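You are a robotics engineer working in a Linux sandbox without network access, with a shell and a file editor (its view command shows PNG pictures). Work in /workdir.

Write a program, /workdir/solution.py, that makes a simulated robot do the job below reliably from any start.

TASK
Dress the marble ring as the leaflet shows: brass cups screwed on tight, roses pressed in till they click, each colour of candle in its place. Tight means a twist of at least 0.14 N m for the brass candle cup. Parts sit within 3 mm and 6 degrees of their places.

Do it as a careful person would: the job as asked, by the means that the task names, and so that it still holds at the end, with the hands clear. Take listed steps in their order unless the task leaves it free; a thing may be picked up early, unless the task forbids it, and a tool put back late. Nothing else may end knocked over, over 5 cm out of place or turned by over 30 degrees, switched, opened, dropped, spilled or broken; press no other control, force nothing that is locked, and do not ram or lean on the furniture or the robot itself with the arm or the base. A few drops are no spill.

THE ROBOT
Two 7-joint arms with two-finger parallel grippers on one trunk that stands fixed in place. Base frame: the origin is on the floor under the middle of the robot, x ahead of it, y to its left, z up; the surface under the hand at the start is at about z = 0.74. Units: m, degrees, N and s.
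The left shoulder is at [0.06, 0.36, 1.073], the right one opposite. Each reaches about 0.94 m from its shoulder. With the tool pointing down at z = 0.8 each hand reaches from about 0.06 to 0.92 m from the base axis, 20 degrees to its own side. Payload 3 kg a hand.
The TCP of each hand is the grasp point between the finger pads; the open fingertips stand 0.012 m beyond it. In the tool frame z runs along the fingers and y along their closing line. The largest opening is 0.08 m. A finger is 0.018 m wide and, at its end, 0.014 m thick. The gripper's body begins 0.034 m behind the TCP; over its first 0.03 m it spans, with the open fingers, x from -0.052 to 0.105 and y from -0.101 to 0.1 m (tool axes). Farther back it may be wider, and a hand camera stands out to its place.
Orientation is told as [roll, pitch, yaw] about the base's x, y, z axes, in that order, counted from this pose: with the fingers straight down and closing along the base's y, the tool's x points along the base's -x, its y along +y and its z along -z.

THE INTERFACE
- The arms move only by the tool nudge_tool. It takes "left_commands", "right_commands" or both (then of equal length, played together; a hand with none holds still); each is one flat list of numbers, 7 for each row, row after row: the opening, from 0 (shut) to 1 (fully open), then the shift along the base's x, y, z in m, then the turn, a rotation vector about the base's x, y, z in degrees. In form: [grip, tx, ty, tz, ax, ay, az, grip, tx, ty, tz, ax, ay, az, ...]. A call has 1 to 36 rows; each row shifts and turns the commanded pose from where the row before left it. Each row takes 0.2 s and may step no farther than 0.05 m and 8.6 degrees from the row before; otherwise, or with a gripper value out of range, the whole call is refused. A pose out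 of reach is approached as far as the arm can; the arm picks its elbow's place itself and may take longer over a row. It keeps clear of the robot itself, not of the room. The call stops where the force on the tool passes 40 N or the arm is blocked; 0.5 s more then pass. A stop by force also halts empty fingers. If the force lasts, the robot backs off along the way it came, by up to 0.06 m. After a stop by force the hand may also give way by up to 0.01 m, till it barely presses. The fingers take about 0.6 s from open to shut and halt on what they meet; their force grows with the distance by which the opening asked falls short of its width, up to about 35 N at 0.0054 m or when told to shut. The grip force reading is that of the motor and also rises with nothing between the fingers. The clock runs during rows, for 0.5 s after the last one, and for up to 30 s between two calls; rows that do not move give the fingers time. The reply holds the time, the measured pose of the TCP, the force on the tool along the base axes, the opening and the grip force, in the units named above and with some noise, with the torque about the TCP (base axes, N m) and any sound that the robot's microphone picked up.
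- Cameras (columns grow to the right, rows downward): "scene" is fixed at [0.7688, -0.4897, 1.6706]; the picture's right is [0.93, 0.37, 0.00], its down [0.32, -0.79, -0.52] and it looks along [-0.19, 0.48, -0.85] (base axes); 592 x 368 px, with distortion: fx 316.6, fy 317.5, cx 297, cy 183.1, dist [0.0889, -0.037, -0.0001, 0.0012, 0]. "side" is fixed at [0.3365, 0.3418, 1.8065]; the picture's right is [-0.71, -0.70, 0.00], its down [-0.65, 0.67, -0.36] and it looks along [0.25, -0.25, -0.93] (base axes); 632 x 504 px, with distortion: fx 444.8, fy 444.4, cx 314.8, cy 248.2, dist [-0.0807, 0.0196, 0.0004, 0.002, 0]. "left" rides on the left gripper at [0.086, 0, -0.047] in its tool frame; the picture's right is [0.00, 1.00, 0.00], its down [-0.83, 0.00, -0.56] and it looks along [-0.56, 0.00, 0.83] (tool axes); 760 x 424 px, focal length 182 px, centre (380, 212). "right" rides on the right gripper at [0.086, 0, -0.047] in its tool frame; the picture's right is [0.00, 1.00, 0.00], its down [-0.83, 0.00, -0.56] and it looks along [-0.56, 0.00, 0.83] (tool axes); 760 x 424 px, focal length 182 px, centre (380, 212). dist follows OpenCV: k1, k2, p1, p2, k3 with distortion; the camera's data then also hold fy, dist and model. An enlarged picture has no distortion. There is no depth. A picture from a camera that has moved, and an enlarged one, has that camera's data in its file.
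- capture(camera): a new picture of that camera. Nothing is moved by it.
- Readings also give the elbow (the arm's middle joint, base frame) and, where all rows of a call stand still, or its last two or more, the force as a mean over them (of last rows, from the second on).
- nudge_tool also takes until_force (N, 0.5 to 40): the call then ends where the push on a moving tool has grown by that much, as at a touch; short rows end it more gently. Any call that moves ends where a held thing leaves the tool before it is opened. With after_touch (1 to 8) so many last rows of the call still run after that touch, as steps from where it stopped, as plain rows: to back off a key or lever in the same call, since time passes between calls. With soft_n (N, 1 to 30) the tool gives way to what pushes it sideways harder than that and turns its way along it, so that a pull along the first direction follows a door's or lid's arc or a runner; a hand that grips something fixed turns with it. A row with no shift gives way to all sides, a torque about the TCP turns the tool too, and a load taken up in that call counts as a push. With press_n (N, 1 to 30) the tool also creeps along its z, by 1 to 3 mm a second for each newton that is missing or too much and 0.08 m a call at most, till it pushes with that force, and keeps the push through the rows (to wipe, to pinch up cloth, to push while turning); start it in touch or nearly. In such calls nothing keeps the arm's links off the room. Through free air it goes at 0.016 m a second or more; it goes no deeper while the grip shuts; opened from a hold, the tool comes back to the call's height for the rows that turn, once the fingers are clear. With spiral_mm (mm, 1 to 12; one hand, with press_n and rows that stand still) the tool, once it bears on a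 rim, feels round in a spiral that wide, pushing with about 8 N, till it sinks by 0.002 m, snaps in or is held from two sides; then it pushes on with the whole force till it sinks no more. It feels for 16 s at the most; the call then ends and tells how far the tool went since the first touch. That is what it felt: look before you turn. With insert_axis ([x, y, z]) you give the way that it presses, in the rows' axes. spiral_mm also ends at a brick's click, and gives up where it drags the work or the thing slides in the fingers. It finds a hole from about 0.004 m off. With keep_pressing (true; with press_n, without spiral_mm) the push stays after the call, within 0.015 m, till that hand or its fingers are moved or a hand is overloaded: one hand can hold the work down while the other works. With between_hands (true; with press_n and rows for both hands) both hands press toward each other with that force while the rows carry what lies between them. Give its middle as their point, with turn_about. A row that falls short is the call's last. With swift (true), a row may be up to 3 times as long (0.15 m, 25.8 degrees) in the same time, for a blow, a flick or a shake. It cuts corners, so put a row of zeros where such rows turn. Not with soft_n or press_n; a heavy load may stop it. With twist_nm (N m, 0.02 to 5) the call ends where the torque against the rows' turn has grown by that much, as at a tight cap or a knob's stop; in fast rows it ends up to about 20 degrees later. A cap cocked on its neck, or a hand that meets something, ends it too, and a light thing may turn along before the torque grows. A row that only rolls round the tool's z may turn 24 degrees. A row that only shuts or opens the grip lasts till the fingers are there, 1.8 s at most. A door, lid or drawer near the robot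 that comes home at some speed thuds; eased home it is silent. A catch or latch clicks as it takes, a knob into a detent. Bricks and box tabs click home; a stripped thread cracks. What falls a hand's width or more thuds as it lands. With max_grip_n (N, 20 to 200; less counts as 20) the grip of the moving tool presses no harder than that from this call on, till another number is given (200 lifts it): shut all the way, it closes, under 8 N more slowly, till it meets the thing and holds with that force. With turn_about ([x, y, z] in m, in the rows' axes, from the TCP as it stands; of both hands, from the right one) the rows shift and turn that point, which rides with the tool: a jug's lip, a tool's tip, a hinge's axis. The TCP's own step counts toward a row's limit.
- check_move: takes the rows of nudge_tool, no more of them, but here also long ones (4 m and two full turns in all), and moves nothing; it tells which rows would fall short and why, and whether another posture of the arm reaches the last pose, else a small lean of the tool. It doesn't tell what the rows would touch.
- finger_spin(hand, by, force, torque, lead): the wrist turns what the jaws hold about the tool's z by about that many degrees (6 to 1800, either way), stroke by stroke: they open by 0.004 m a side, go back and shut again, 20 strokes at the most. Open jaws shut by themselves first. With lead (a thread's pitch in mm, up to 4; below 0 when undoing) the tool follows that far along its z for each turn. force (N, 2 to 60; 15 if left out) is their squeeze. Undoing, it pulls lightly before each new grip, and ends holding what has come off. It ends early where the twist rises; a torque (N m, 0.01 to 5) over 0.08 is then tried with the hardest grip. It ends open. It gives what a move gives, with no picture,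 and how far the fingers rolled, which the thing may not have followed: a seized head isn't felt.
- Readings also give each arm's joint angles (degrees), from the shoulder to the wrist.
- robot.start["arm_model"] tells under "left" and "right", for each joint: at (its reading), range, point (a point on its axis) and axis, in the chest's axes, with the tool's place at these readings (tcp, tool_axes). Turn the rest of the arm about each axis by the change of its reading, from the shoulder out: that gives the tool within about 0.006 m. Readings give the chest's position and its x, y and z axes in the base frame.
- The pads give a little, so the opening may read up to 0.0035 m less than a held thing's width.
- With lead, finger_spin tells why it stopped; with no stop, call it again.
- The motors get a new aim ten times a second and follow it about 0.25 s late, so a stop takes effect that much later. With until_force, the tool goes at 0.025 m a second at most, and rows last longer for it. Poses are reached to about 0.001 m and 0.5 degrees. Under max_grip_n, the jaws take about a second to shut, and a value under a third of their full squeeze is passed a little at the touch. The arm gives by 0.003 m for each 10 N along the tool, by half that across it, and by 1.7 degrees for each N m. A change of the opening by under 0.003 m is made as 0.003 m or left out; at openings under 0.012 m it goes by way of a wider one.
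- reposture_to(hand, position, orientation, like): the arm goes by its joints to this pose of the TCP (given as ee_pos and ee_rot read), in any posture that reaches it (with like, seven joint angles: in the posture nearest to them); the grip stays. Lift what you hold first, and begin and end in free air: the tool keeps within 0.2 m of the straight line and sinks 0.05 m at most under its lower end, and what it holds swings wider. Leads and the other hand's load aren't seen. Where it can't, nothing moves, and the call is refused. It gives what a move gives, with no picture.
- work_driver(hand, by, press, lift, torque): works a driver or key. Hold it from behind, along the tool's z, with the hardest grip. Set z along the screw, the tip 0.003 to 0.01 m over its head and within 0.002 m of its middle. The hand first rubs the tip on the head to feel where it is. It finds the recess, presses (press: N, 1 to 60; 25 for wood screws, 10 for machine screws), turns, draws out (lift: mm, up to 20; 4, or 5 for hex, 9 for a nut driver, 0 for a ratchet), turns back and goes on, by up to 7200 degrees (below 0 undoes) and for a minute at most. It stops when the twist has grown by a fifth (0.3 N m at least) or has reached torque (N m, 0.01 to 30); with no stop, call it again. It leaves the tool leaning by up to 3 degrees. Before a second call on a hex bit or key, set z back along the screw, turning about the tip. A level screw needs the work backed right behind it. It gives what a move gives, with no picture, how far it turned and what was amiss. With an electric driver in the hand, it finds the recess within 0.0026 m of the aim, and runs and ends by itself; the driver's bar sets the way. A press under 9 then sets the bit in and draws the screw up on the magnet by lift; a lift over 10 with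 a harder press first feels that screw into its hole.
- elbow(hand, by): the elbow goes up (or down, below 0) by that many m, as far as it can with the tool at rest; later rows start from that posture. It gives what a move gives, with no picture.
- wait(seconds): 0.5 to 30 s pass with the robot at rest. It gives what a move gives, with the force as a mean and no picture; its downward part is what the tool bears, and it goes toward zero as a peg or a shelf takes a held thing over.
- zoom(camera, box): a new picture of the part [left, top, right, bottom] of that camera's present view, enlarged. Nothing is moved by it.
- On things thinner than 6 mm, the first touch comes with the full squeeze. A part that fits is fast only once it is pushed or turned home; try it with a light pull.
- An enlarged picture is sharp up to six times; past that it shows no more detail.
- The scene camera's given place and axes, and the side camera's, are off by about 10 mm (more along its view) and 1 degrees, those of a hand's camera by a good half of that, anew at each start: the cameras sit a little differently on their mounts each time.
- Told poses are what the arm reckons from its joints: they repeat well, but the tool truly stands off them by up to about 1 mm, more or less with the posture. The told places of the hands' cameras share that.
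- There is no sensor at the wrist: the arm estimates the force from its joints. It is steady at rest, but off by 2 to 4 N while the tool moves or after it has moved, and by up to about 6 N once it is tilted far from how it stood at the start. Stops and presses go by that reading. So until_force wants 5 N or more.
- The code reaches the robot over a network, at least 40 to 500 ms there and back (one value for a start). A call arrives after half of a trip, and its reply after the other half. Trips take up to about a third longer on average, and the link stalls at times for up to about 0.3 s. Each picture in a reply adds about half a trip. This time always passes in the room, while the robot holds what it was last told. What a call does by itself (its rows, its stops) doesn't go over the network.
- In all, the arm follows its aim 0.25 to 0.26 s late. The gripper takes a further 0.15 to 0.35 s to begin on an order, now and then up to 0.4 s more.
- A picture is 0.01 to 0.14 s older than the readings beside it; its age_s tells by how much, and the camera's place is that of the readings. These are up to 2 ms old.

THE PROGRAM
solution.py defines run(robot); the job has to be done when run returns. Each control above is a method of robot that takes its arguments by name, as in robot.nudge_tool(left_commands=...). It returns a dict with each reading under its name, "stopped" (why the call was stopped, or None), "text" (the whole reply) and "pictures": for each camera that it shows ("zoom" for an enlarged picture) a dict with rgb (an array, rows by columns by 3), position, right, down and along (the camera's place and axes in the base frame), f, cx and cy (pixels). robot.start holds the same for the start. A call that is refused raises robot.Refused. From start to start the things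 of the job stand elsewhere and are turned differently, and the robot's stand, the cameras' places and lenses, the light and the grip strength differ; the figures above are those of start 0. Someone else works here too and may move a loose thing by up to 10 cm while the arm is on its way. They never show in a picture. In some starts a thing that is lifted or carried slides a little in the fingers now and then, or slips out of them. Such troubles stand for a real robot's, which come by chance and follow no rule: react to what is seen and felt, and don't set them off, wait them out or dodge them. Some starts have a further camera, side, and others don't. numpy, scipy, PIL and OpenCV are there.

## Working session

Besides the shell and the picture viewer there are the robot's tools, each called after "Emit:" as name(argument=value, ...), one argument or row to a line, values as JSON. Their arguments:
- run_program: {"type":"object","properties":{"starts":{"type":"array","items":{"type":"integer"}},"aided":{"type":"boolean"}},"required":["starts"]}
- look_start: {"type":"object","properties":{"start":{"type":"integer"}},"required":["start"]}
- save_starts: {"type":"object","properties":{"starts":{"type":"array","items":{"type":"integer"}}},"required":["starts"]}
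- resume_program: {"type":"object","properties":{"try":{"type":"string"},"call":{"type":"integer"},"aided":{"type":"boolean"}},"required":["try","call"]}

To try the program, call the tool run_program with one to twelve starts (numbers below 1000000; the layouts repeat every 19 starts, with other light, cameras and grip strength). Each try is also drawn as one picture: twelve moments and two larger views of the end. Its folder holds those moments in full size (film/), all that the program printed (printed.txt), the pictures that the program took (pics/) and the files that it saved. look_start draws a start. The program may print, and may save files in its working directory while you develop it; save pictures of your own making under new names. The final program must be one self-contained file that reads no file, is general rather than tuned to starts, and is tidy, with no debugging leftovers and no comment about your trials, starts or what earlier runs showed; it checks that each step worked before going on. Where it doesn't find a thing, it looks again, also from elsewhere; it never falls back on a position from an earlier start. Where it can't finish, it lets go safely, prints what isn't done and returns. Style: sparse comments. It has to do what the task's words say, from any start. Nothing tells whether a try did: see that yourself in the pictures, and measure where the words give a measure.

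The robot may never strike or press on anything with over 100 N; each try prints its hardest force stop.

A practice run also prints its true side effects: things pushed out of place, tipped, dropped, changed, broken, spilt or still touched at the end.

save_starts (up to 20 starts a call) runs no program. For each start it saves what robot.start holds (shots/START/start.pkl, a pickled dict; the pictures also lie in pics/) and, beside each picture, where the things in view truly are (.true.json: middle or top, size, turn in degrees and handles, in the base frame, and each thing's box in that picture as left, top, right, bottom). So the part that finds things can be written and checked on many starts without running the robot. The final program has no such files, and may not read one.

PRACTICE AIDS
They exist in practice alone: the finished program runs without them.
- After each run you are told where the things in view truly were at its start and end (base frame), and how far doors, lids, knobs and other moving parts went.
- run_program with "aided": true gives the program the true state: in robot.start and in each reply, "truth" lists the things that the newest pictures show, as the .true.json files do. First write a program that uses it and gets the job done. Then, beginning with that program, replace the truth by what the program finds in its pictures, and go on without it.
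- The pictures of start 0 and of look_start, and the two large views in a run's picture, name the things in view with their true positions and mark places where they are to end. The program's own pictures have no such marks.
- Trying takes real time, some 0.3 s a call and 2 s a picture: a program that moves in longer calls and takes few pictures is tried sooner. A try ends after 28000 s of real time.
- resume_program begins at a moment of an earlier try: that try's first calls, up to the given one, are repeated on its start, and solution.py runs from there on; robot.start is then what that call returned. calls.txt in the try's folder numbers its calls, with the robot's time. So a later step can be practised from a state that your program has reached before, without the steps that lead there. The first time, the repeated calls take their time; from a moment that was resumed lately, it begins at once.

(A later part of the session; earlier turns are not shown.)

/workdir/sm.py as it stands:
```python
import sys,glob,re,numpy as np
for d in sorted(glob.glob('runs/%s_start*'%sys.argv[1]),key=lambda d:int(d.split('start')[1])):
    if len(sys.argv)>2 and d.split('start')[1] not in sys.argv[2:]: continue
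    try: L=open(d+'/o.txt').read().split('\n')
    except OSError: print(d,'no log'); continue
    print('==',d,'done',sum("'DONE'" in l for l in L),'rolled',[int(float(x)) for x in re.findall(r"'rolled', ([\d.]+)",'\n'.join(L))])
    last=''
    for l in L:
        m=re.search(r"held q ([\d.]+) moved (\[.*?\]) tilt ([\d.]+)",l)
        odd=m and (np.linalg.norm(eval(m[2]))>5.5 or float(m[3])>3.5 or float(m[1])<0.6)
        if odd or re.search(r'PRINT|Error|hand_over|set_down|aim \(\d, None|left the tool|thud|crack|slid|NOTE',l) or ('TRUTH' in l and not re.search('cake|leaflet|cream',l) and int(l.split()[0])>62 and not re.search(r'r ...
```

Emit:
run_program(
  starts=[0,1,3,5,6,7],
  aided=true,
)

```text
start 0: the program ran to its end; ended at 1737 s after 778 calls; force stops 0; side effects: none; picture: runs/022_start0/film.png
truly, at the start (base frame, m): red dinner candle middle [0.488, -0.057, 0.776], turned -133.0 degrees; yellow dinner candle middle [0.666, -0.12, 0.796], turned -72.0 degrees; green dinner candle middle [0.717, -0.28, 0.806], turned -72.0 degrees; purple dinner candle middle [0.683, -0.173, 0.816], turned -72.0 degrees; brass candle cup middle [0.654, 0.186, 0.755], turned 174.0 degrees; brass candle cup middle [0.657, 0.341, 0.755], turned -123.0 degrees; brass candle cup middle [0.649, -0.386, 0.755], turned -143.0 degrees; brass candle cup middle [0.818, -0.275, 0.755], turned 80.0 degrees; pink wax rose middle [0.721, 0.507, 0.757], turned 48.0 degrees; pink wax rose middle [0.659, 0.434, 0.757], turned 80.0 degrees; pink wax rose middle [0.502, 0.197, 0.757], turned 166.0 degrees; pink wax rose middle [0.615, 0.26, 0.757], turned -11.0 degrees; candle block middle [0.692, -0.2, 0.757], turned -72.0 degrees; rose rack middle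 [0.73, 0.3, 0.75], turned -90.0 degrees; yellow wax cake wedge middle [0.625, -0.465, 0.763], turned 110.0 degrees; marble ring middle [0.684, 0.04, 0.756], turned -90.0 degrees
truly, at the end (base frame, m): red dinner candle middle [0.488, -0.057, 0.776], turned -133.0 degrees; yellow dinner candle middle [0.667, -0.12, 0.796], turned -72.0 degrees; green dinner candle middle [0.717, -0.28, 0.806], turned -72.0 degrees; purple dinner candle middle [0.684, -0.173, 0.816], turned -72.0 degrees; brass candle cup middle [0.629, 0.094, 0.779], turned -144.0 degrees; brass candle cup middle [0.739, 0.094, 0.779], turned -120.0 degrees; brass candle cup middle [0.644, -0.188, 0.755], turned -127.0 degrees; brass candle cup middle [0.629, -0.017, 0.779], turned 98.0 degrees; pink wax rose middle [0.721, 0.507, 0.757], turned 48.0 degrees; pink wax rose middle [0.659, 0.434, 0.757], turned 80.0 degrees; pink wax rose middle [0.502, 0.197, 0.757], turned 166.0 degrees; pink wax rose middle [0.615, 0.26, 0.757], turned -11.0 degrees; pink wax cake wedge middle [0.62, -0.565, 0.763], turned 80.0 degrees; yellow wax cake wedge middle [0.625, -0.465, 0.763], turned 110.0 degrees; teal cake stand middle [0.67, -0.72, 0.758], turned -90.0 degrees; brown wax cake wedge middle [0.725, -0.56, 0.763], turned 60.0 degrees
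Setback: the cup is not where it was.
Setback: forced drop.
Setback: no cup can be reached.
Setback: no cup can be reached.
Setback: no cup can be reached.
Setback: no cup can be reached.
Setback: no cup can be reached.
Setback: no cup can be reached.
Setback: no cup can be reached.
Setback: no cup can be reached.
Setback: no cup can be reached.
Setback: no cup can be reached.
Setback: no cup can be reached.
Setback: no cup can be reached.
Setback: no cup can be reached.
Setback: no cup can be reached.
Setback: no cup can be reached.
Not done: 1 x cup.
Not done: 4 x rose.
Not done: 1 x purple candle.
Not done: 1 x green candle.
Not done: 1 x yellow candle.
Not done: 1 x red candle.

start 1: the program ran to its end; ended at 2001 s after 769 calls; force stops 0; side effects: none; picture: runs/022_start1/film.png
truly, at the start (base frame, m): red dinner candle middle [0.657, -0.206, 0.776], turned 136.0 degrees; yellow dinner candle middle [0.535, -0.163, 0.796], turned -94.0 degrees; green dinner candle middle [0.525, -0.331, 0.806], turned -94.0 degrees; purple dinner candle middle [0.532, -0.219, 0.816], turned -94.0 degrees; brass candle cup middle [0.395, 0.076, 0.755], turned 84.0 degrees; brass candle cup middle [0.433, 0.263, 0.755], turned -47.0 degrees; brass candle cup middle [0.424, 0.016, 0.755], turned 57.0 degrees; brass candle cup middle [0.759, -0.308, 0.755], turned -169.0 degrees; pink wax rose middle [0.526, 0.37, 0.757], turned 156.0 degrees; pink wax rose middle [0.736, 0.311, 0.757], turned 87.0 degrees; pink wax rose middle [0.425, 0.188, 0.757], turned 107.0 degrees; pink wax rose middle [0.655, 0.462, 0.757], turned 3.0 degrees; rose rack middle [0.63, 0.3, 0.75], turned -90.0 degrees; candle block middle [0.53, -0.247, 0.757], turned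 -94.0 degrees; cream centre candle middle [0.625, -0.46, 0.785], turned -90.0 degrees; marble ring middle [0.584, 0.04, 0.756], turned -90.0 degrees
truly, at the end (base frame, m): red dinner candle middle [0.657, -0.206, 0.776], turned 136.0 degrees; yellow dinner candle middle [0.535, -0.163, 0.796], turned -94.0 degrees; green dinner candle middle [0.525, -0.331, 0.806], turned -94.0 degrees; purple dinner candle middle [0.532, -0.219, 0.816], turned -94.0 degrees; brass candle cup middle [0.64, 0.098, 0.779], turned 115.0 degrees; brass candle cup middle [0.641, -0.012, 0.779], turned -114.0 degrees; brass candle cup middle [0.529, 0.096, 0.779], turned 58.0 degrees; brass candle cup middle [0.615, 0.037, 0.755], turned 150.0 degrees; pink wax rose middle [0.526, 0.37, 0.757], turned 156.0 degrees; pink wax rose middle [0.736, 0.311, 0.757], turned 87.0 degrees; pink wax rose middle [0.425, 0.188, 0.757], turned 107.0 degrees; pink wax rose middle [0.655, 0.462, 0.757], turned 3.0 degrees; pink wax cake wedge middle [0.52, -0.565, 0.763], turned 80.0 degrees; yellow wax cake wedge middle [0.525, -0.465, 0.763], turned 110.0 degrees; teal cake stand middle [0.57, -0.72, 0.758], turned -90.0 degrees; brown wax cake wedge middle [0.625, -0.56, 0.763], turned 60.0 degrees
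Setback: forced drop.
Setback: no cup can be reached.
Setback: no cup can be reached.
Setback: no cup can be reached.
Setback: no cup can be reached.
Setback: no cup can be reached.
Setback: no cup can be reached.
Setback: no cup can be reached.
Setback: no cup can be reached.
Setback: no cup can be reached.
Setback: no cup can be reached.
Setback: no cup can be reached.
Setback: no cup can be reached.
Setback: no cup can be reached.
Setback: no cup can be reached.
Setback: no cup can be reached.
Setback: no cup can be reached.
Not done: 1 x cup.
Not done: 4 x rose.
Not done: 1 x purple candle.
Not done: 1 x green candle.
Not done: 1 x yellow candle.
Not done: 1 x red candle.

start 3: the program ran to its end; ended at 2493 s after 1165 calls; force stops 1, the hardest at 40 N; side effects: none; picture: runs/022_start3/film.png
truly, at the start (base frame, m): red dinner candle middle [0.708, -0.231, 0.776], turned -47.0 degrees; yellow dinner candle middle [0.601, -0.17, 0.796], turned -85.0 degrees; green dinner candle middle [0.617, -0.338, 0.806], turned -85.0 degrees; purple dinner candle middle [0.607, -0.226, 0.816], turned -85.0 degrees; brass candle cup middle [0.43, 0.23, 0.755], turned 50.0 degrees; brass candle cup middle [0.675, 0.451, 0.755], turned -155.0 degrees; brass candle cup middle [0.747, -0.356, 0.755], turned -140.0 degrees; brass candle cup middle [0.516, -0.252, 0.755], turned 70.0 degrees; pink wax rose middle [0.486, 0.275, 0.757], turned 13.0 degrees; pink wax rose middle [0.814, 0.317, 0.757], turned -21.0 degrees; pink wax rose middle [0.499, 0.222, 0.757], turned -94.0 degrees; pink wax rose middle [0.733, 0.143, 0.757], turned -26.0 degrees; rose rack middle [0.63, 0.25, 0.75], turned -90.0 degrees; yellow wax cake wedge middle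 [0.525, -0.515, 0.763], turned 110.0 degrees; candle block middle [0.609, -0.254, 0.757], turned -85.0 degrees; cream centre candle middle [0.625, -0.51, 0.785], turned -90.0 degrees
truly, at the end (base frame, m): red dinner candle middle [0.708, -0.231, 0.776], turned -47.0 degrees; yellow dinner candle middle [0.601, -0.17, 0.796], turned -85.0 degrees; green dinner candle middle [0.377, -0.547, 0.751], turned -109.0 degrees; purple dinner candle middle [0.222, -0.329, 0.75], turned -141.0 degrees; brass candle cup middle [0.644, 0.05, 0.779], turned 54.0 degrees; brass candle cup middle [0.533, 0.049, 0.779], turned -149.0 degrees; brass candle cup middle [0.534, -0.061, 0.779], turned 102.0 degrees; brass candle cup middle [0.644, -0.061, 0.779], turned -1.0 degrees; pink wax rose middle [0.589, -0.084, 0.769], turned -92.0 degrees; pink wax rose middle [0.667, -0.005, 0.769], turned -120.0 degrees; pink wax rose middle [0.511, -0.006, 0.769], turned -74.0 degrees; pink wax rose middle [0.588, 0.072, 0.769], turned -16.0 degrees; pink wax cake wedge middle [0.52, -0.615, 0.763], turned 80.0 degrees; yellow wax cake wedge middle [0.525, -0.515, 0.763], turned 110.0 degrees; cream centre candle middle [0.625, -0.51, 0.785], turned -90.0 degrees; brown wax cake wedge middle [0.625, -0.61, 0.763], turned 60.0 degrees
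Setback: forced drop.
Setback: forced drop.
Setback: something is in the way of the rose.
Setback: no loose rose is seen.
Setback: the green candle did not come up.
Setback: forced drop.
Setback: the purple candle is not seen in its cup.
Setback: the purple candle is not seen in its cup.
Setback: the purple candle is not seen in its cup.
Setback: the purple candle is not seen in its cup.
Setback: the purple candle is not seen in its cup.
Setback: the purple candle is not seen in its cup.
Setback: the purple candle is not seen in its cup.
Setback: the purple candle is not seen in its cup.
Setback: the purple candle is not seen in its cup.
Setback: the purple candle is not seen in its cup.
Setback: the purple candle is not seen in its cup.
Not done: 1 x purple candle.
Not done: 1 x green candle.
Not done: 1 x yellow candle.
Not done: 1 x red candle.

start 5: the program ran to its end; ended at 1779 s after 902 calls; force stops 0; side effects: none; picture: runs/022_start5/film.png
truly, at the start (base frame, m): red dinner candle middle [0.549, -0.277, 0.776], turned 86.0 degrees; yellow dinner candle middle [0.651, -0.117, 0.796], turned -96.0 degrees; green dinner candle middle [0.635, -0.285, 0.806], turned -96.0 degrees; purple dinner candle middle [0.646, -0.173, 0.816], turned -96.0 degrees; brass candle cup middle [0.727, 0.236, 0.755], turned -121.0 degrees; brass candle cup middle [0.417, 0.287, 0.755], turned -172.0 degrees; brass candle cup middle [0.681, -0.052, 0.755], turned -110.0 degrees; brass candle cup middle [0.72, -0.175, 0.755], turned -139.0 degrees; pink wax rose middle [0.41, 0.178, 0.757], turned 143.0 degrees; pink wax rose middle [0.506, 0.324, 0.757], turned -75.0 degrees; pink wax rose middle [0.589, 0.502, 0.757], turned 88.0 degrees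; pink wax rose middle [0.765, 0.475, 0.757], turned 121.0 degrees; marble ring middle [0.584, 0.09, 0.756], turned -90.0 degrees; rose rack middle [0.63, 0.35, 0.75], turned -90.0 degrees; candle block middle [0.643, -0.201, 0.757], turned -96.0 degrees; leaflet middle [0.872, 0.077, 0.873], turned -92.0 degrees
truly, at the end (base frame, m): red dinner candle middle [0.549, -0.277, 0.776], turned 86.0 degrees; yellow dinner candle middle [0.651, -0.117, 0.796], turned -96.0 degrees; green dinner candle middle [0.635, -0.285, 0.806], turned -96.0 degrees; purple dinner candle middle [0.646, -0.173, 0.816], turned -96.0 degrees; brass candle cup middle [0.767, 0.183, 0.755], turned 178.0 degrees; brass candle cup middle [0.53, 0.033, 0.779], turned -172.0 degrees; brass candle cup middle [0.644, 0.14, 0.779], turned 39.0 degrees; brass candle cup middle [0.64, 0.03, 0.779], turned 79.0 degrees; pink wax rose middle [0.41, 0.178, 0.757], turned 143.0 degrees; pink wax rose middle [0.506, 0.324, 0.757], turned -75.0 degrees; pink wax rose middle [0.589, 0.502, 0.757], turned 88.0 degrees; pink wax rose middle [0.765, 0.475, 0.757], turned 121.0 degrees; pink wax cake wedge middle [0.52, -0.515, 0.763], turned 80.0 degrees; teal cake stand middle [0.57, -0.67, 0.758], turned -90.0 degrees; yellow wax cake wedge middle [0.525, -0.415, 0.763], turned 110.0 degrees; brown wax cake wedge middle [0.625, -0.51, 0.763], turned 60.0 degrees
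Setback: forced drop.
Setback: no cup can be reached.
Setback: no cup can be reached.
Setback: no cup can be reached.
Setback: no cup can be reached.
Setback: no cup can be reached.
Setback: no cup can be reached.
Setback: no cup can be reached.
Setback: no cup can be reached.
Setback: no cup can be reached.
Setback: no cup can be reached.
Setback: no cup can be reached.
Setback: no cup can be reached.
Setback: no cup can be reached.
Setback: no cup can be reached.
Setback: no cup can be reached.
Setback: no cup can be reached.
Not done: 1 x cup.
Not done: 4 x rose.
Not done: 1 x purple candle.
Not done: 1 x green candle.
Not done: 1 x yellow candle.
Not done: 1 x red candle.

start 6: the program ran to its end; ended at 2434 s after 1207 calls; force stops 0; side effects: none; picture: runs/022_start6/film.png
truly, at the start (base frame, m): red dinner candle middle [0.47, -0.21, 0.776], turned 98.0 degrees; yellow dinner candle middle [0.644, -0.257, 0.796], turned -98.0 degrees; green dinner candle middle [0.62, -0.423, 0.806], turned -98.0 degrees; purple dinner candle middle [0.636, -0.312, 0.816], turned -98.0 degrees; brass candle cup middle [0.759, 0.132, 0.755], turned 36.0 degrees; brass candle cup middle [0.42, 0.097, 0.755], turned 93.0 degrees; brass candle cup middle [0.437, -0.399, 0.755], turned 22.0 degrees; brass candle cup middle [0.51, -0.323, 0.755], turned 121.0 degrees; pink wax rose middle [0.52, 0.326, 0.757], turned -5.0 degrees; pink wax rose middle [0.787, 0.251, 0.757], turned 126.0 degrees; pink wax rose middle [0.706, 0.17, 0.757], turned 96.0 degrees; pink wax rose middle [0.513, 0.126, 0.757], turned 104.0 degrees; cream centre candle middle [0.625, -0.56, 0.785], turned -90.0 degrees; yellow wax cake wedge middle [0.525, -0.565,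 0.763], turned 110.0 degrees; candle block middle [0.632, -0.34, 0.757], turned -98.0 degrees; rose rack middle [0.63, 0.2, 0.75], turned -90.0 degrees
truly, at the end (base frame, m): red dinner candle middle [0.531, -0.008, 0.813], turned 100.0 degrees; yellow dinner candle middle [0.641, -0.008, 0.823], turned -97.0 degrees; green dinner candle middle [0.582, -0.06, 0.77], turned 139.0 degrees; purple dinner candle middle [0.529, -0.117, 0.843], turned -140.0 degrees; brass candle cup middle [0.531, -0.008, 0.779], turned 55.0 degrees; brass candle cup middle [0.641, -0.009, 0.779], turned 112.0 degrees; brass candle cup middle [0.53, -0.118, 0.779], turned 26.0 degrees; brass candle cup middle [0.64, -0.119, 0.779], turned 133.0 degrees; pink wax rose middle [0.584, -0.141, 0.769], turned 16.0 degrees; pink wax rose middle [0.586, 0.015, 0.769], turned 116.0 degrees; pink wax rose middle [0.663, -0.064, 0.769], turned -1.0 degrees; pink wax rose middle [0.507, -0.063, 0.769], turned 175.0 degrees; yellow wax cake wedge middle [0.525, -0.565, 0.763], turned 110.0 degrees; pink wax cake wedge middle [0.52, -0.665, 0.763], turned 80.0 degrees; cream centre candle middle [0.625, -0.56, 0.785], turned -90.0 degrees; brown wax cake wedge middle [0.625, -0.66, 0.763], turned 60.0 degrees
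Setback: the cup is not where it was.
Setback: forced drop.
Setback: forced drop.
Setback: the left hand does not reach its pose.
Setback: forced drop.
Setback: the green candle is not where it was.
Setback: no loose green candle is seen.
Setback: no green candle can be reached.
Setback: no green candle can be reached.
Setback: no green candle can be reached.
Setback: no green candle can be reached.
Setback: no green candle can be reached.
Setback: no green candle can be reached.
Setback: no green candle can be reached.
Setback: no green candle can be reached.
Setback: no green candle can be reached.
Setback: no green candle can be reached.
Not done: 1 x green candle.

start 7: the program ran to its end; ended at 2275 s after 1078 calls; force stops 0; side effects: none; picture: runs/022_start7/film.png
truly, at the start (base frame, m): red dinner candle middle [0.685, -0.302, 0.776], turned -44.0 degrees; yellow dinner candle middle [0.563, -0.222, 0.796], turned -72.0 degrees; green dinner candle middle [0.616, -0.381, 0.806], turned -72.0 degrees; purple dinner candle middle [0.581, -0.275, 0.816], turned -72.0 degrees; brass candle cup middle [0.721, 0.225, 0.755], turned -177.0 degrees; brass candle cup middle [0.734, 0.391, 0.755], turned 141.0 degrees; brass candle cup middle [0.431, -0.295, 0.755], turned 24.0 degrees; brass candle cup middle [0.739, -0.426, 0.755], turned 163.0 degrees; pink wax rose middle [0.349, 0.168, 0.757], turned 20.0 degrees; pink wax rose middle [0.656, 0.348, 0.757], turned 162.0 degrees; pink wax rose middle [0.338, 0.084, 0.757], turned 27.0 degrees; pink wax rose middle [0.688, -0.217, 0.757], turned -78.0 degrees; candle block middle [0.59, -0.302, 0.757], turned -72.0 degrees; rose rack middle [0.63, 0.2, 0.75], turned -90.0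 degrees; yellow wax cake wedge middle [0.525, -0.565, 0.763], turned 110.0 degrees; marble ring middle [0.584, -0.06, 0.756], turned -90.0 degrees
truly, at the end (base frame, m): red dinner candle middle [0.685, -0.302, 0.776], turned -44.0 degrees; yellow dinner candle middle [0.564, -0.222, 0.796], turned -71.0 degrees; green dinner candle middle [0.617, -0.381, 0.806], turned -71.0 degrees; purple dinner candle middle [0.582, -0.275, 0.816], turned -71.0 degrees; brass candle cup middle [0.529, -0.003, 0.779], turned -158.0 degrees; brass candle cup middle [0.639, -0.004, 0.779], turned 141.0 degrees; brass candle cup middle [0.552, -0.341, 0.755], turned -35.0 degrees; brass candle cup middle [0.638, -0.114, 0.779], turned -154.0 degrees; pink wax rose middle [0.349, 0.168, 0.757], turned 20.0 degrees; pink wax rose middle [0.656, 0.348, 0.757], turned 162.0 degrees; pink wax rose middle [0.338, 0.084, 0.757], turned 27.0 degrees; pink wax rose middle [0.688, -0.217, 0.757], turned -78.0 degrees; yellow wax cake wedge middle [0.525, -0.565, 0.763], turned 110.0 degrees; pink wax cake wedge middle [0.52, -0.665, 0.763], turned 80.0 degrees; cream centre candle middle [0.625, -0.56, 0.785], turned -90.0 degrees; brown wax cake wedge middle [0.625, -0.66, 0.763], turned 60.0 degrees
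Setback: forced drop.
Setback: the cup was not gripped.
Setback: the cup was not gripped.
Setback: the cup was not gripped.
Setback: the cup was not gripped.
Setback: the cup was not gripped.
Setback: the cup was not gripped.
Setback: the cup was not gripped.
Setback: the cup was not gripped.
Setback: the cup was not gripped.
Setback: the cup was not gripped.
Setback: the cup was not gripped.
Setback: the cup was not gripped.
Setback: the cup was not gripped.
Setback: the cup was not gripped.
Setback: the cup was not gripped.
Setback: the cup was not gripped.
Not done: 1 x cup.
Not done: 4 x rose.
Not done: 1 x purple candle.
Not done: 1 x green candle.
Not done: 1 x yellow candle.
Not done: 1 x red candle.
```

```bash
cd /workdir; python sm.py 022 3 6 7 | grep -v "no .* can be reached\|held q" | awk '!s[$3$4$5$6$7$8$9$10]++ || /==/' | cut -c1-175; grep -n "40\.\|40 N\|passed" runs/022_start3/o.txt | grep -i stopped | cut -c1-250 | head -3
```

```text
== runs/022_start3 done 8 rolled [1073, 1098, 1104, 1098]
135  310 NOTE forced drop cup [528.0, -118.0, 851.0]
136  311 TRUTH brass candle cup [0.523, -0.118, 0.755] 0 69.0
137  313 PRINT Setback: forced drop.
175  378 NOTE any cup q 0.87 guess [523.0, -118.0, 755.0] tilt 0 fit tilt 0 to 0 ('err', [0.8, -0.0, -1.3], 0)
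412 1060 NOTE forced drop rose [497.0, 163.0, 857.0]
413 1061 TRUTH pink wax rose [0.498, 0.184, 0.757] 100 -7.0
413 1061    nudge l {} [496.8, 162.8, 857.1] [-0.2, -7.5, -96.1] F [-0.3, -0.2, -0.9] o 0.0502   ['heard: thud']
452 1133 NOTE any rose q 0.98 guess [499.0, 208.0, 763.0] tilt 0 fit tilt 42 to -161 ('err', [2.6, 0.7, 0.5], 0)
494 1212 PRINT Setback: something is in the way of the rose.
533 1288 NOTE any rose q 0.97 guess [499.0, 208.0, 763.0] tilt 0 fit tilt 0 to 0 ('err', [-0.3, 0.1, -1.2], 0)
567 1345 PRINT Setback: no loose rose is seen.
606 1417 NOTE any rose q 0.90 guess [500.0, 188.0, 763.0] tilt 0 fit tilt 83 to 85 ('err', [-0.8, 0.9, -1.4], 90)
627 1455 set_down ([473.0, 203.0, 757.0], 50)
636 1467 NOTE any rose q 0.98 guess [473.0, 203.0, 757.0] tilt 50 fit tilt 50 to 3 ('err', [1.0, 0.3, -2.4], 51)
681 1544    nudge r {} [616.1, -337.1, 874.0] [0.0, -0.3, -27.9] F [0.8, -0.5, -2.4] o 0.0004  stopped in row 4 (right hand): the held thing left the tool; the comma 
681 1544 PRINT Setback: the green candle did not come up.
699 1580 TRUTH green dinner candle [0.377, -0.547, 0.751] 90 -109.0
699 1580    nudge r {} [359.8, -438.3, 1029.5] [-0.3, 0.0, -0.2] F [-0.1, -0.5, -1.9] o 0.0799   ['heard: thud']
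726 1625 NOTE forced drop candle [556.0, -111.0, 964.0]
727 1626 TRUTH purple dinner candle [0.524, -0.096, 0.784] 57 -165.0
727 1626    nudge r {} [556.2, -111.1, 964.0] [0.0, -8.6, -46.2] F [0.7, 0.1, -2.1] o 0.05   ['heard: thud']
728 1628 TRUTH purple dinner candle [0.287, -0.276, 0.751] 90 39.0
729 1631 TRUTH purple dinner candle [0.222, -0.329, 0.75] 90 -141.0
765 1702 PRINT Setback: the purple candle is not seen in its cup.
1165 2493 PRINT Not done: 1 x purple candle.
1165 2493 PRINT Not done: 1 x green candle.
1165 2493 PRINT Not done: 1 x yellow candle.
1165 2493 PRINT Not done: 1 x red candle.
== runs/022_start6 done 11 rolled [1074, 1085, 1074, 1075]
 70  131 PRINT Setback: the cup is not where it was.
110  206 NOTE any cup q 0.97 guess [427.0, 37.0, 755.0] tilt 0 fit tilt 0 to 0 ('err', [0.9, -0.8, -1.1], 0)
286  728 NOTE forced drop cup [669.0, 78.0, 850.0]
287  730 TRUTH brass candle cup [0.686, 0.076, 0.755] 0 36.0
287  730    nudge l {} [669.4, 77.8, 850.4] [0.3, -9.5, -12.7] F [-1.2, -1.4, -1.1] o 0.0495   ['heard: thud']
326  799 NOTE any cup q 0.90 guess [685.0, 75.0, 755.0] tilt 0 fit tilt 0 to 0 ('err', [0.2, -1.0, -0.3], 0)
425 1034 NOTE forced drop rose [514.0, 170.0, 857.0]
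426 1036 TRUTH pink wax rose [0.556, 0.172, 0.757] 180 -171.0
467 1111 NOTE any rose q 0.93 guess [556.0, 171.0, 763.0] tilt 0 fit tilt 180 to -180 ('err', [1.3, -0.3, -3.2], 180)
548 1256 NOTE short left [556.0, 171.0, 759.0] -176 48 at [555.0, 172.0, 820.0] -175 48 [-94.0, -54.5, 123.9, 146.9, -3.2, -32.7, -115.9] stretch 0.392
548 1256 PRINT Setback: the left hand does not reach its pose.
586 1326 NOTE any rose q 0.96 guess [555.0, 171.0, 763.0] tilt 0 fit tilt 139 to -6 ('err', [-1.9, -0.1, -4.1], 180)
608 1362 set_down ([480.0, 144.0, 749.0], 110)
617 1368 NOTE any rose q 0.92 guess [480.0, 144.0, 749.0] tilt 110 fit tilt 180 to -180 ('err', [0.6, -0.8, -2.7], 180)
636 1400 set_down ([487.0, 144.0, 755.0], 105)
645 1407 NOTE any rose q 0.91 guess [487.0, 144.0, 755.0] tilt 105 fit tilt 93 to -1 ('err', [1.1, -1.0, -0.3], 90)
666 1438 set_down ([476.0, 144.0, 756.0], 50)
675 1445 NOTE any rose q 0.94 guess [476.0, 144.0, 756.0] tilt 50 fit tilt 54 to 2 ('err', [-0.1, -0.8, -1.1], 51)
742 1545 NOTE forced drop candle [640.0, -122.0, 986.0]
743 1547 TRUTH green dinner candle [0.58, -0.058, 0.77] 95 139.0
743 1547    nudge r {} [640.3, -121.5, 985.9] [-0.2, 4.5, 23.9] F [0.4, 0.6, 1.5] o 0.0502   ['heard: thud']
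782 1612 NOTE any green candle q 0.96 guess [577.0, -62.0, 769.0] tilt 84 fit tilt 95 to 49 ('err', [-0.0, 0.0, 0.1], 95)
791 1627 PRINT Setback: the green candle is not where it was.
878 1757 PRINT Setback: no loose green candle is seen.
916 1820 NOTE any green candle q 0.79 guess [580.0, -63.0, 768.0] tilt 85 fit tilt 94 to 50 ('err', [-0.7, 0.4, -0.5], 95)
== runs/022_start7 done 3 rolled [1074, 1116, 1075]
242  688 NOTE forced drop cup [430.0, -293.0, 850.0]
243  690 TRUTH brass candle cup [0.555, -0.35, 0.755] 87 -30.0
282  764 NOTE any cup q 0.98 guess [555.0, -353.0, 755.0] tilt 0 fit tilt 86 to 58 ('err', [-0.4, 1.2, -1.3], 86)
293  785 PRINT Setback: the cup was not gripped.
332  859 NOTE any cup q 0.98 guess [556.0, -354.0, 755.0] tilt 0 fit tilt 85 to 59 ('err', [0.3, 0.9, -1.1], 87)
379  949 NOTE any cup q 1.00 guess [555.0, -353.0, 755.0] tilt 0 fit tilt 88 to 58 ('err', [-0.4, 0.9, -1.4], 87)
431 1049 NOTE any cup q 0.94 guess [555.0, -353.0, 755.0] tilt 0 fit tilt 86 to 59 ('err', [-0.2, 0.8, -1.7], 87)
482 1141 NOTE any cup q 0.93 guess [555.0, -352.0, 755.0] tilt 0 fit tilt 88 to 58 ('err', [0.3, 0.3, -1.0], 88)
532 1238 NOTE any cup q 0.95 guess [555.0, -351.0, 755.0] tilt 0 fit tilt 87 to 59 ('err', [0.1, 1.0, -1.5], 88)
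583 1331 NOTE any cup q 0.98 guess [555.0, -350.0, 755.0] tilt 0 fit tilt 89 to 58 ('err', [0.2, 0.9, -1.8], 90)
631 1422 NOTE any cup q 0.99 guess [554.0, -349.0, 755.0] tilt 0 fit tilt 90 to 59 ('err', [-0.4, 1.1, -1.6], 90)
682 1514 NOTE any cup q 0.95 guess [554.0, -348.0, 755.0] tilt 0 fit tilt 90 to 57 ('err', [0.4, 1.0, -1.4], 90)
731 1609 NOTE any cup q 0.94 guess [554.0, -348.0, 755.0] tilt 0 fit tilt 89 to 58 ('err', [-0.1, 1.3, -1.3], 90)
779 1701 NOTE any cup q 0.97 guess [553.0, -346.0, 755.0] tilt 0 fit tilt 89 to 58 ('err', [0.3, 0.5, -1.5], 90)
826 1794 NOTE any cup q 0.97 guess [553.0, -345.0, 755.0] tilt 0 fit tilt 89 to 57 ('err', [0.5, 0.8, -2.0], 90)
877 1890 NOTE any cup q 0.96 guess [552.0, -345.0, 755.0] tilt 0 fit tilt 89 to 57 ('err', [-0.4, 1.1, -1.3], 90)
929 1988 NOTE any cup q 0.94 guess [552.0, -343.0, 755.0] tilt 0 fit tilt 90 to 56 ('err', [-0.6, 1.1, -1.4], 90)
976 2076 NOTE any cup q 0.96 guess [552.0, -343.0, 755.0] tilt 0 fit tilt 89 to 56 ('err', [0.2, 1.5, -1.9], 90)
1025 2171 NOTE any cup q 0.98 guess [551.0, -340.0, 755.0] tilt 0 fit tilt 87 to 56 ('err', [-0.4, 0.6, -1.7], 90)
1077 2267 NOTE any cup q 0.97 guess [552.0, -339.0, 755.0] tilt 0 fit tilt 93 to 55 ('err', [0.1, 0.9, -1.1], 90)
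1078 2275 PRINT Not done: 1 x cup.
1078 2275 PRINT Not done: 4 x rose.
200:483 1191    nudge r {'press_n': 20} [670.0, -4.6, 798.4] [-0.2, -0.1, -4.5] F [0.6, 0.5, -1.1] o 0.002  stopped in row 3 (right hand): the force on the tool passed its limit  ['heard: snap']
207:494 1212    nudge r {'until_force': 8} [496.6, 220.5, 783.4] [-0.1, 40.3, -162.0] F [0.2, -1.9, 0.4] o 0.0466  stopped in row 5 (right hand): the force on the tool changed by as muc 
```

```bash
cd /workdir; ls; wc -l src/*; cat mk.sh; cat src/a_core.py
```

```text
__pycache__
cal.pkl
cal1.py
ed.py
lg.py
mk.sh
mont.py
mounts.py
off.py
old
pics
runs
sheet.py
shots
sm.py
solution.py
src
src_v1
src_v2a
start0
t_a.py
t_any.py
t_any2.py
t_b.py
t_cal.py
t_cal2.py
t_col.py
t_err.py
t_held.py
t_leaf.py
t_map.py
t_prof.py
t_reach.py
t_ring0.py
t_ring1.py
t_slide.py
t_st.py
t_stuck.py
t_sur.py
tab.py
tab.txt
v
  334 src/a_core.py
  156 src/b_ring.py
   86 src/c_survey.py
  202 src/d_shapes.py
  123 src/e_room.py
  511 src/f_job.py
   24 src/x_probe.py
   11 src/y_drop.py
  103 src/z_debug.py
 1550 total
cd /workdir/src; cat a_core.py b_ring.py c_survey.py d_shapes.py e_room.py f_job.py "$@" > ../solution.py; cd ..; python -m py_compile solution.py && wc -l solution.py
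"""Dress the marble ring as its leaflet shows: screw on the cups, press in the roses, set the candles."""
import itertools
from functools import cache, cached_property
from typing import NamedTuple

import cv2
import numpy as np
from scipy import ndimage
from scipy.optimize import least_squares, linear_sum_assignment
from scipy.spatial.transform import Rotation

UP = np.array([0.0, 0.0, 1.0])
TOOL_DOWN = np.diag([-1.0, 1.0, -1.0])
STILL = [0.0] * 6
TABLE_GUESS = 0.74
MAX_OPENING = 0.08
TIP = 0.012
REACH = 0.712                       # shoulder to wrist, with the elbow still bent
LEANS = (0.0, -15.0, 15.0, 30.0, 40.0, 48.0)
CAMERA_AT = np.array([0.086, 0.0, -0.047])

RING_HEIGHT = 0.024
RING_INNER, RING_OUTER = 0.052, 0.104
SEAT_RADIUS = 0.078
HOLE_RADIUS, HOLE_CHAMFER = 0.0033, 0.002
TINTS = ("gold", "pink", "red", "green", "purple")
HOLES, STUDS = (0, 2, 4, 6), (1, 3, 5, 7)
BLOCK_HEIGHT, BLOCK_FLOOR = 0.034, 0.010
ROSE_LYING = 50                     # the tilt at which a rose rests on its stem and its rim
LEAFLET_LEAN = np.radians(27.0)


class Kind(NamedTuple):
    """A round part. Heights count from its foot; entry and rest are the foot's heights over the ring's top."""
    name: str
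    tint: str
    profile: tuple                  # (height, radius) of its coloured body
    height: float
    grip: float
    entry: float = 0.0
    rest: float = 0.0

    @property
    def width(self):
        return 2 * max(radius for _, radius in self.profile)

    @property
    def gape(self):
        """How wide the fingers open for it."""
        return self.width + 0.017

    @property
    def middle(self):
        return (self.profile[0][0] + self.profile[-1][0]) / 2


def candle(name, tint, height):
    profile = ((0.0008, 0.0103), (height - 0.0205, 0.0104), (height - 0.0145, 0.0077), (height - 0.0095, 0.0028))
    return Kind(name + " candle", tint, profile, height, height - 0.026, 0.030, 0.012)


STUD = Kind("stud", "warm", ((0.0, 0.003), (0.008, 0.003)), 0.008, 0.004)
CUP = Kind("cup", "gold", ((0.0005, 0.0148), (0.0297, 0.0148)), 0.030, 0.020, 0.008, 0.003)
ROSE = Kind("rose", "pink", ((0.012, 0.004), (0.0157, 0.015), (0.026, 0.015), (0.0318, 0.008), (0.034, 0.004)),
            0.034, 0.027, 0.0, -0.011)
CANDLES = (candle("purple", "purple", 0.133), candle("green", "green", 0.113), candle("yellow", "gold", 0.093),
           candle("red", "red", 0.073))


class Trouble(Exception):
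    """A step did not work; the caller looks again and retries."""


def heading(degrees):
    a = np.radians(degrees)
    return np.stack([np.cos(a), np.sin(a), np.zeros_like(a)], -1)


def attitude(yaw, lean=0.0):
    """Tool axes for a yaw and a lean about the closing line (above 0 lifts the camera)."""
    yaw, lean = np.broadcast_arrays(yaw, np.radians(lean))
    ahead, sin, cos = heading(yaw), np.sin(lean)[..., None], np.cos(lean)[..., None]
    return np.stack([sin * UP - cos * ahead, heading(yaw + 90.0), -sin * ahead - cos * UP], -1)


def bearing(vector):
    return float(np.degrees(np.arctan2(vector[1], vector[0])))


def wrap(degrees):
    return (degrees + 180.0) % 360.0 - 180.0


def gap(a, b):
    return float(np.hypot(a[0] - b[0], a[1] - b[1]))


def level(point, z):
    return np.array([point[0], point[1], z])


def ramp(x, zero, one):
    return np.clip((x - zero) / (one - zero), 0.0, 1.0)


def sample(image, uv, outside=np.nan):
    uv = np.asarray(uv, np.float32)
    flat = uv.reshape(-1, uv.shape[-2], 2)
    out = cv2.remap(image, flat, None, cv2.INTER_LINEAR, borderMode=cv2.BORDER_CONSTANT,
                    borderValue=(outside,) * 4)
    return out.reshape(uv.shape[:-1] + image.shape[2:])


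def chroma_of(rgb):
    """log(red / green) and log(blue / green)."""
    return np.log((rgb[..., ::2] + 6.0) / (rgb[..., 1:2] + 6.0))


def tint(chroma, name):
    """How surely each pixel has a colour, from 0 to 1."""
    red, blue = chroma[..., 0], chroma[..., 1]
    if name == "gold":
        return ramp(blue, -0.42, -0.66) * ramp(red + 0.12 * blue, 0.04, 0.09) * ramp(red + 0.3 * blue, 0.5, 0.35)
    if name == "warm":
        return ramp(blue, -0.18, -0.42)
    if name == "pink":
        return ramp(red, 0.2, 0.45) * ramp(blue - 0.15 * red, -0.08, 0.06) * ramp(red - blue, 0.0, 0.15) \
            * ramp(red - 2.0 * blue, 0.62, 0.45)
    if name == "red":
        return ramp(red, 0.4, 0.8) * ramp(red - 2.0 * blue, 0.45, 0.62) * ramp(blue, -0.5, -0.35)
    if name == "green":
        return ramp(red, -0.03, -0.3) * ramp(blue, -0.08, -0.2)
    return ramp(blue, 0.08, 0.35) * ramp(blue - red, -0.12, 0.03) * ramp(red, 0.08, 0.18)


class View:
    """A picture of a hand camera, with the camera's place corrected by the hand's calibration."""

    def __init__(self, picture, mount, white):
        self.picture = picture
        self.white = white
        self.masks = {}
        self.rgb = picture["rgb"]
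        self.f = picture["f"]
        self.centre = np.array([picture["cx"], picture["cy"]]) - 0.5
        told = np.array([picture["right"], picture["down"], picture["along"]]).T
        self.eye = picture["position"] + told @ mount[:3]
        self.axes = told @ Rotation.from_rotvec(mount[3:]).as_matrix()

    def project(self, points):
        q = (points - self.eye) @ self.axes
        return self.centre + self.f * q[..., :2] / np.maximum(q[..., 2:], 1e-3)

    def scale(self, point):
        """Pixels per metre at a point."""
        return self.f / max((point - self.eye) @ self.axes[:, 2], 1e-3)

    def plan(self, image, centre, half, cell, outside=np.nan):
        """The image as seen from straight above on the level of centre, and the points of its cells."""
        steps = np.arange(-half, half + cell / 2, cell)
        x, y = np.meshgrid(steps, steps, indexing="ij")
        points = centre + np.stack([x, y, np.zeros_like(x)], -1)
        return sample(image, self.project(points), outside), points

    @cached_property
    def linear(self):
        return cv2.GaussianBlur(self.rgb.astype(np.float32), (0, 0), 0.7) / np.float32(self.white)

    @cached_property
    def chroma(self):
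        """Each pixel's chroma and brightness."""
        return np.dstack([chroma_of(self.linear), self.linear.max(-1)])

    def mask(self, name, blur):
        """Where the picture has a colour, blurred by so many pixels."""
        key = name, max(round(blur), 1)
        if key not in self.masks:
            self.masks[key] = cv2.GaussianBlur(tint(self.chroma, name).astype(np.float32), (0, 0), key[1])
        return self.masks[key]


class Hand:
    def __init__(self, robot, side):
        self.robot, self.side = robot, side
        self.sign = 1.0 if side == "left" else -1.0
        chest = np.array(robot.start["chest position"])
        self.shoulder = chest + np.array(robot.start["arm_model"][side]["point"][0])
        self.home = np.array([0.42, 0.6 * self.sign, 1.06])
        self.mount = np.zeros(6)
        self.white = np.ones(3)
        self.load = None                # the held part's pose in the tool frame
        self.snaps = 0
        self.take(robot.start)
        self.start_axes = self.axes
        self.width = min(self.opening, MAX_OPENING)

    def take(self, reply):
        self.reply = reply
        self.snaps += any(sound in reply["text"].partition("heard")[2] for sound in ("snap", "click"))
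        self.tcp = np.array(reply[self.side + "_ee_pos"])
        self.axes = Rotation.from_euler("xyz", reply[self.side + "_ee_rot"], degrees=True).as_matrix() @ TOOL_DOWN
        closing = self.axes[:, 1]
        turn = self.sign * reply[self.side + "_joint angles"][6] + bearing(self.tcp - self.shoulder)
        self.yaw = turn + wrap(bearing(closing) - 90.0 - turn)
        self.lean = float(np.degrees(np.arctan2(-self.axes[:, 2] @ heading(self.yaw), -self.axes[2, 2])))
        return reply

    @property
    def opening(self):
        return self.reply[self.side + "_opening"]

    @property
    def force(self):
        return np.array(self.reply[self.side + "_ft_force"])

    def stretch(self, tcp, yaw=0.0, lean=0.0):
        """The distance from the shoulder to the wrist."""
        along = attitude(yaw, lean)[..., 2]
        to_flange = tcp - 0.207 * along - self.shoulder
        axial = np.sum(to_flange * along, -1)
        return np.hypot(axial, np.linalg.norm(to_flange - axial[..., None] * along, axis=-1) - 0.088)

    def within_reach(self, tcp, yaw=0.0, lean=0.0):
        """The point itself, or the nearest one towards the shoulder that the hand reaches."""
        tcp = np.array(tcp, float)
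        inward = -heading(bearing(tcp - self.shoulder))
        while self.stretch(tcp, yaw, lean) > REACH - 0.017 and gap(tcp, self.shoulder) > 0.3:
            tcp += 0.005 * inward
        return tcp

    def yaws(self, tcp, lean):
        """The yaws that the wrist allows at a place."""
        spare = 5.0 * (abs(lean) // 8)
        return np.sort(bearing(tcp - self.shoulder) + self.sign * np.arange(spare - 190.0, 95.1 - spare, 5.0))

    def rows(self, stops, step=0.04, swing=7.0):
        """Rows that lead from the present pose through stops, each a (tcp, yaw, lean)."""
        rows = []
        tcp, yaw, lean, axes = self.tcp, self.yaw, self.lean, self.axes
        for goal, goal_yaw, goal_lean in stops:
            turn = np.hypot(goal_yaw - yaw, goal_lean - lean)
            count = int(max(np.ceil(np.linalg.norm(goal - tcp) / step), np.ceil(turn / swing), 1))
            for share in np.arange(1, count + 1) / count:
                ahead = attitude(yaw + share * (goal_yaw - yaw), lean + share * (goal_lean - lean))
                spin = Rotation.from_matrix(ahead @ axes.T).as_rotvec(degrees=True)
                spin *= min(1.0, 1.2 * swing / max(np.linalg.norm(spin), 1e-9))
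                rows.append([*((goal - tcp) / count), *spin])
                axes = Rotation.from_rotvec(spin, degrees=True).as_matrix() @ axes
            tcp, yaw, lean = goal, goal_yaw, goal_lean
        return rows

    def rolls(self, yaw):
        count = int(abs(yaw - self.yaw) // 22.0) + 1
        return [[0.0, 0.0, 0.0, 0.0, 0.0, (yaw - self.yaw) / count]] * count

    def commands(self, rows):
        return {self.side + "_commands": [float(x) for row in rows for x in (self.width / MAX_OPENING, *row)]}

    def reaches(self, stops):
        return "fall short" not in self.robot.check_move(**self.commands(self.rows(stops, 0.2, 25.0)))["text"]

    def play(self, rows, **options):
        """Runs rows; returns why they were stopped, or None."""
        for first in range(0, len(rows), 36):
            self.take(self.robot.nudge_tool(**self.commands(rows[first:first + 36]), **options))
            if self.reply["stopped"]:
                return self.reply["stopped"]
        return None

    def go(self, tcp, yaw=None, lean=None, step=0.04, **options):
        stop = (np.array(tcp, float), self.yaw if yaw is None else yaw, self.lean if lean is None else lean)
        return self.play(self.rows([stop], step), **options)

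    def touch(self, goal):
        """Feels its way towards goal; returns whether it was stopped twice at the same height."""
        felt = np.inf
        for _ in range(5):
            if not self.go(goal, step=0.002, until_force=5):
                return False
            if abs(self.tcp[2] - felt) < 0.001:
                return True
            felt = self.tcp[2]
        return False

    def is_at(self, tcp, yaw, lean, distance, angle):
        turn = Rotation.from_matrix(attitude(yaw, lean) @ self.axes.T).magnitude()
        return np.linalg.norm(self.tcp - tcp) < distance and np.degrees(turn) < angle

    def settle(self, tcp, yaw, lean):
        for _ in range(3):
            if not self.is_at(tcp, yaw, lean, 0.0006, 1.0):
                self.play(self.rows([(tcp, yaw, lean)], 0.02) + [STILL])
        if not self.is_at(tcp, yaw, lean, 0.002, 2.5):
            raise Trouble(f"the {self.side} hand does not reach its pose")

    def holds(self):
        return self.load is not None and self.width == 0.0 and self.opening > 0.003

    def grip(self, width):
        self.width = width
        self.play([STILL])

    def straighten(self, tcp):
        """Goes to a place in the posture that the arm began with."""
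        self.take(self.robot.reposture_to(hand=self.side, position=tcp.tolist(), orientation=[0.0, 0.0, 0.0],
                                          like=self.robot.start[self.side + "_joint angles"]))

    def view(self, picture):
        return View(picture, self.mount, self.white)

    def raise_camera(self, rise):
        """Corrects the camera's place along the fingers."""
        told = self.robot.start["pictures"][self.side]
        self.mount[:3] -= rise * np.array([told[name] @ self.start_axes[:, 2] for name in ("right", "down", "along")])

    def capture(self):
        return self.view(self.robot.capture(camera=self.side)["pictures"][self.side])

    def zoom(self, points, margin):
        """An enlarged picture that holds the points, with a margin (m) round them."""
        told = dict(self.robot.start["pictures"][self.side])
        turn = self.axes @ self.start_axes.T
        told.update({name: turn @ told[name] for name in ("right", "down", "along")})
        told["position"] = self.tcp + self.axes @ CAMERA_AT
        wide = self.view(told)
        points = np.atleast_2d(points)
        uv = wide.project(points)
        pad = np.array([[margin * wide.scale(p)] for p in points])
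        size = np.array(wide.rgb.shape[1::-1])
        low = np.clip((uv - pad).min(0), 0, size - 40)
        high = np.clip((uv + pad).max(0), low + 40, size)
        box = [int(round(x)) for x in (*low, *high)]
        return self.view(self.robot.zoom(camera=self.side, box=box)["pictures"]["zoom"])
```

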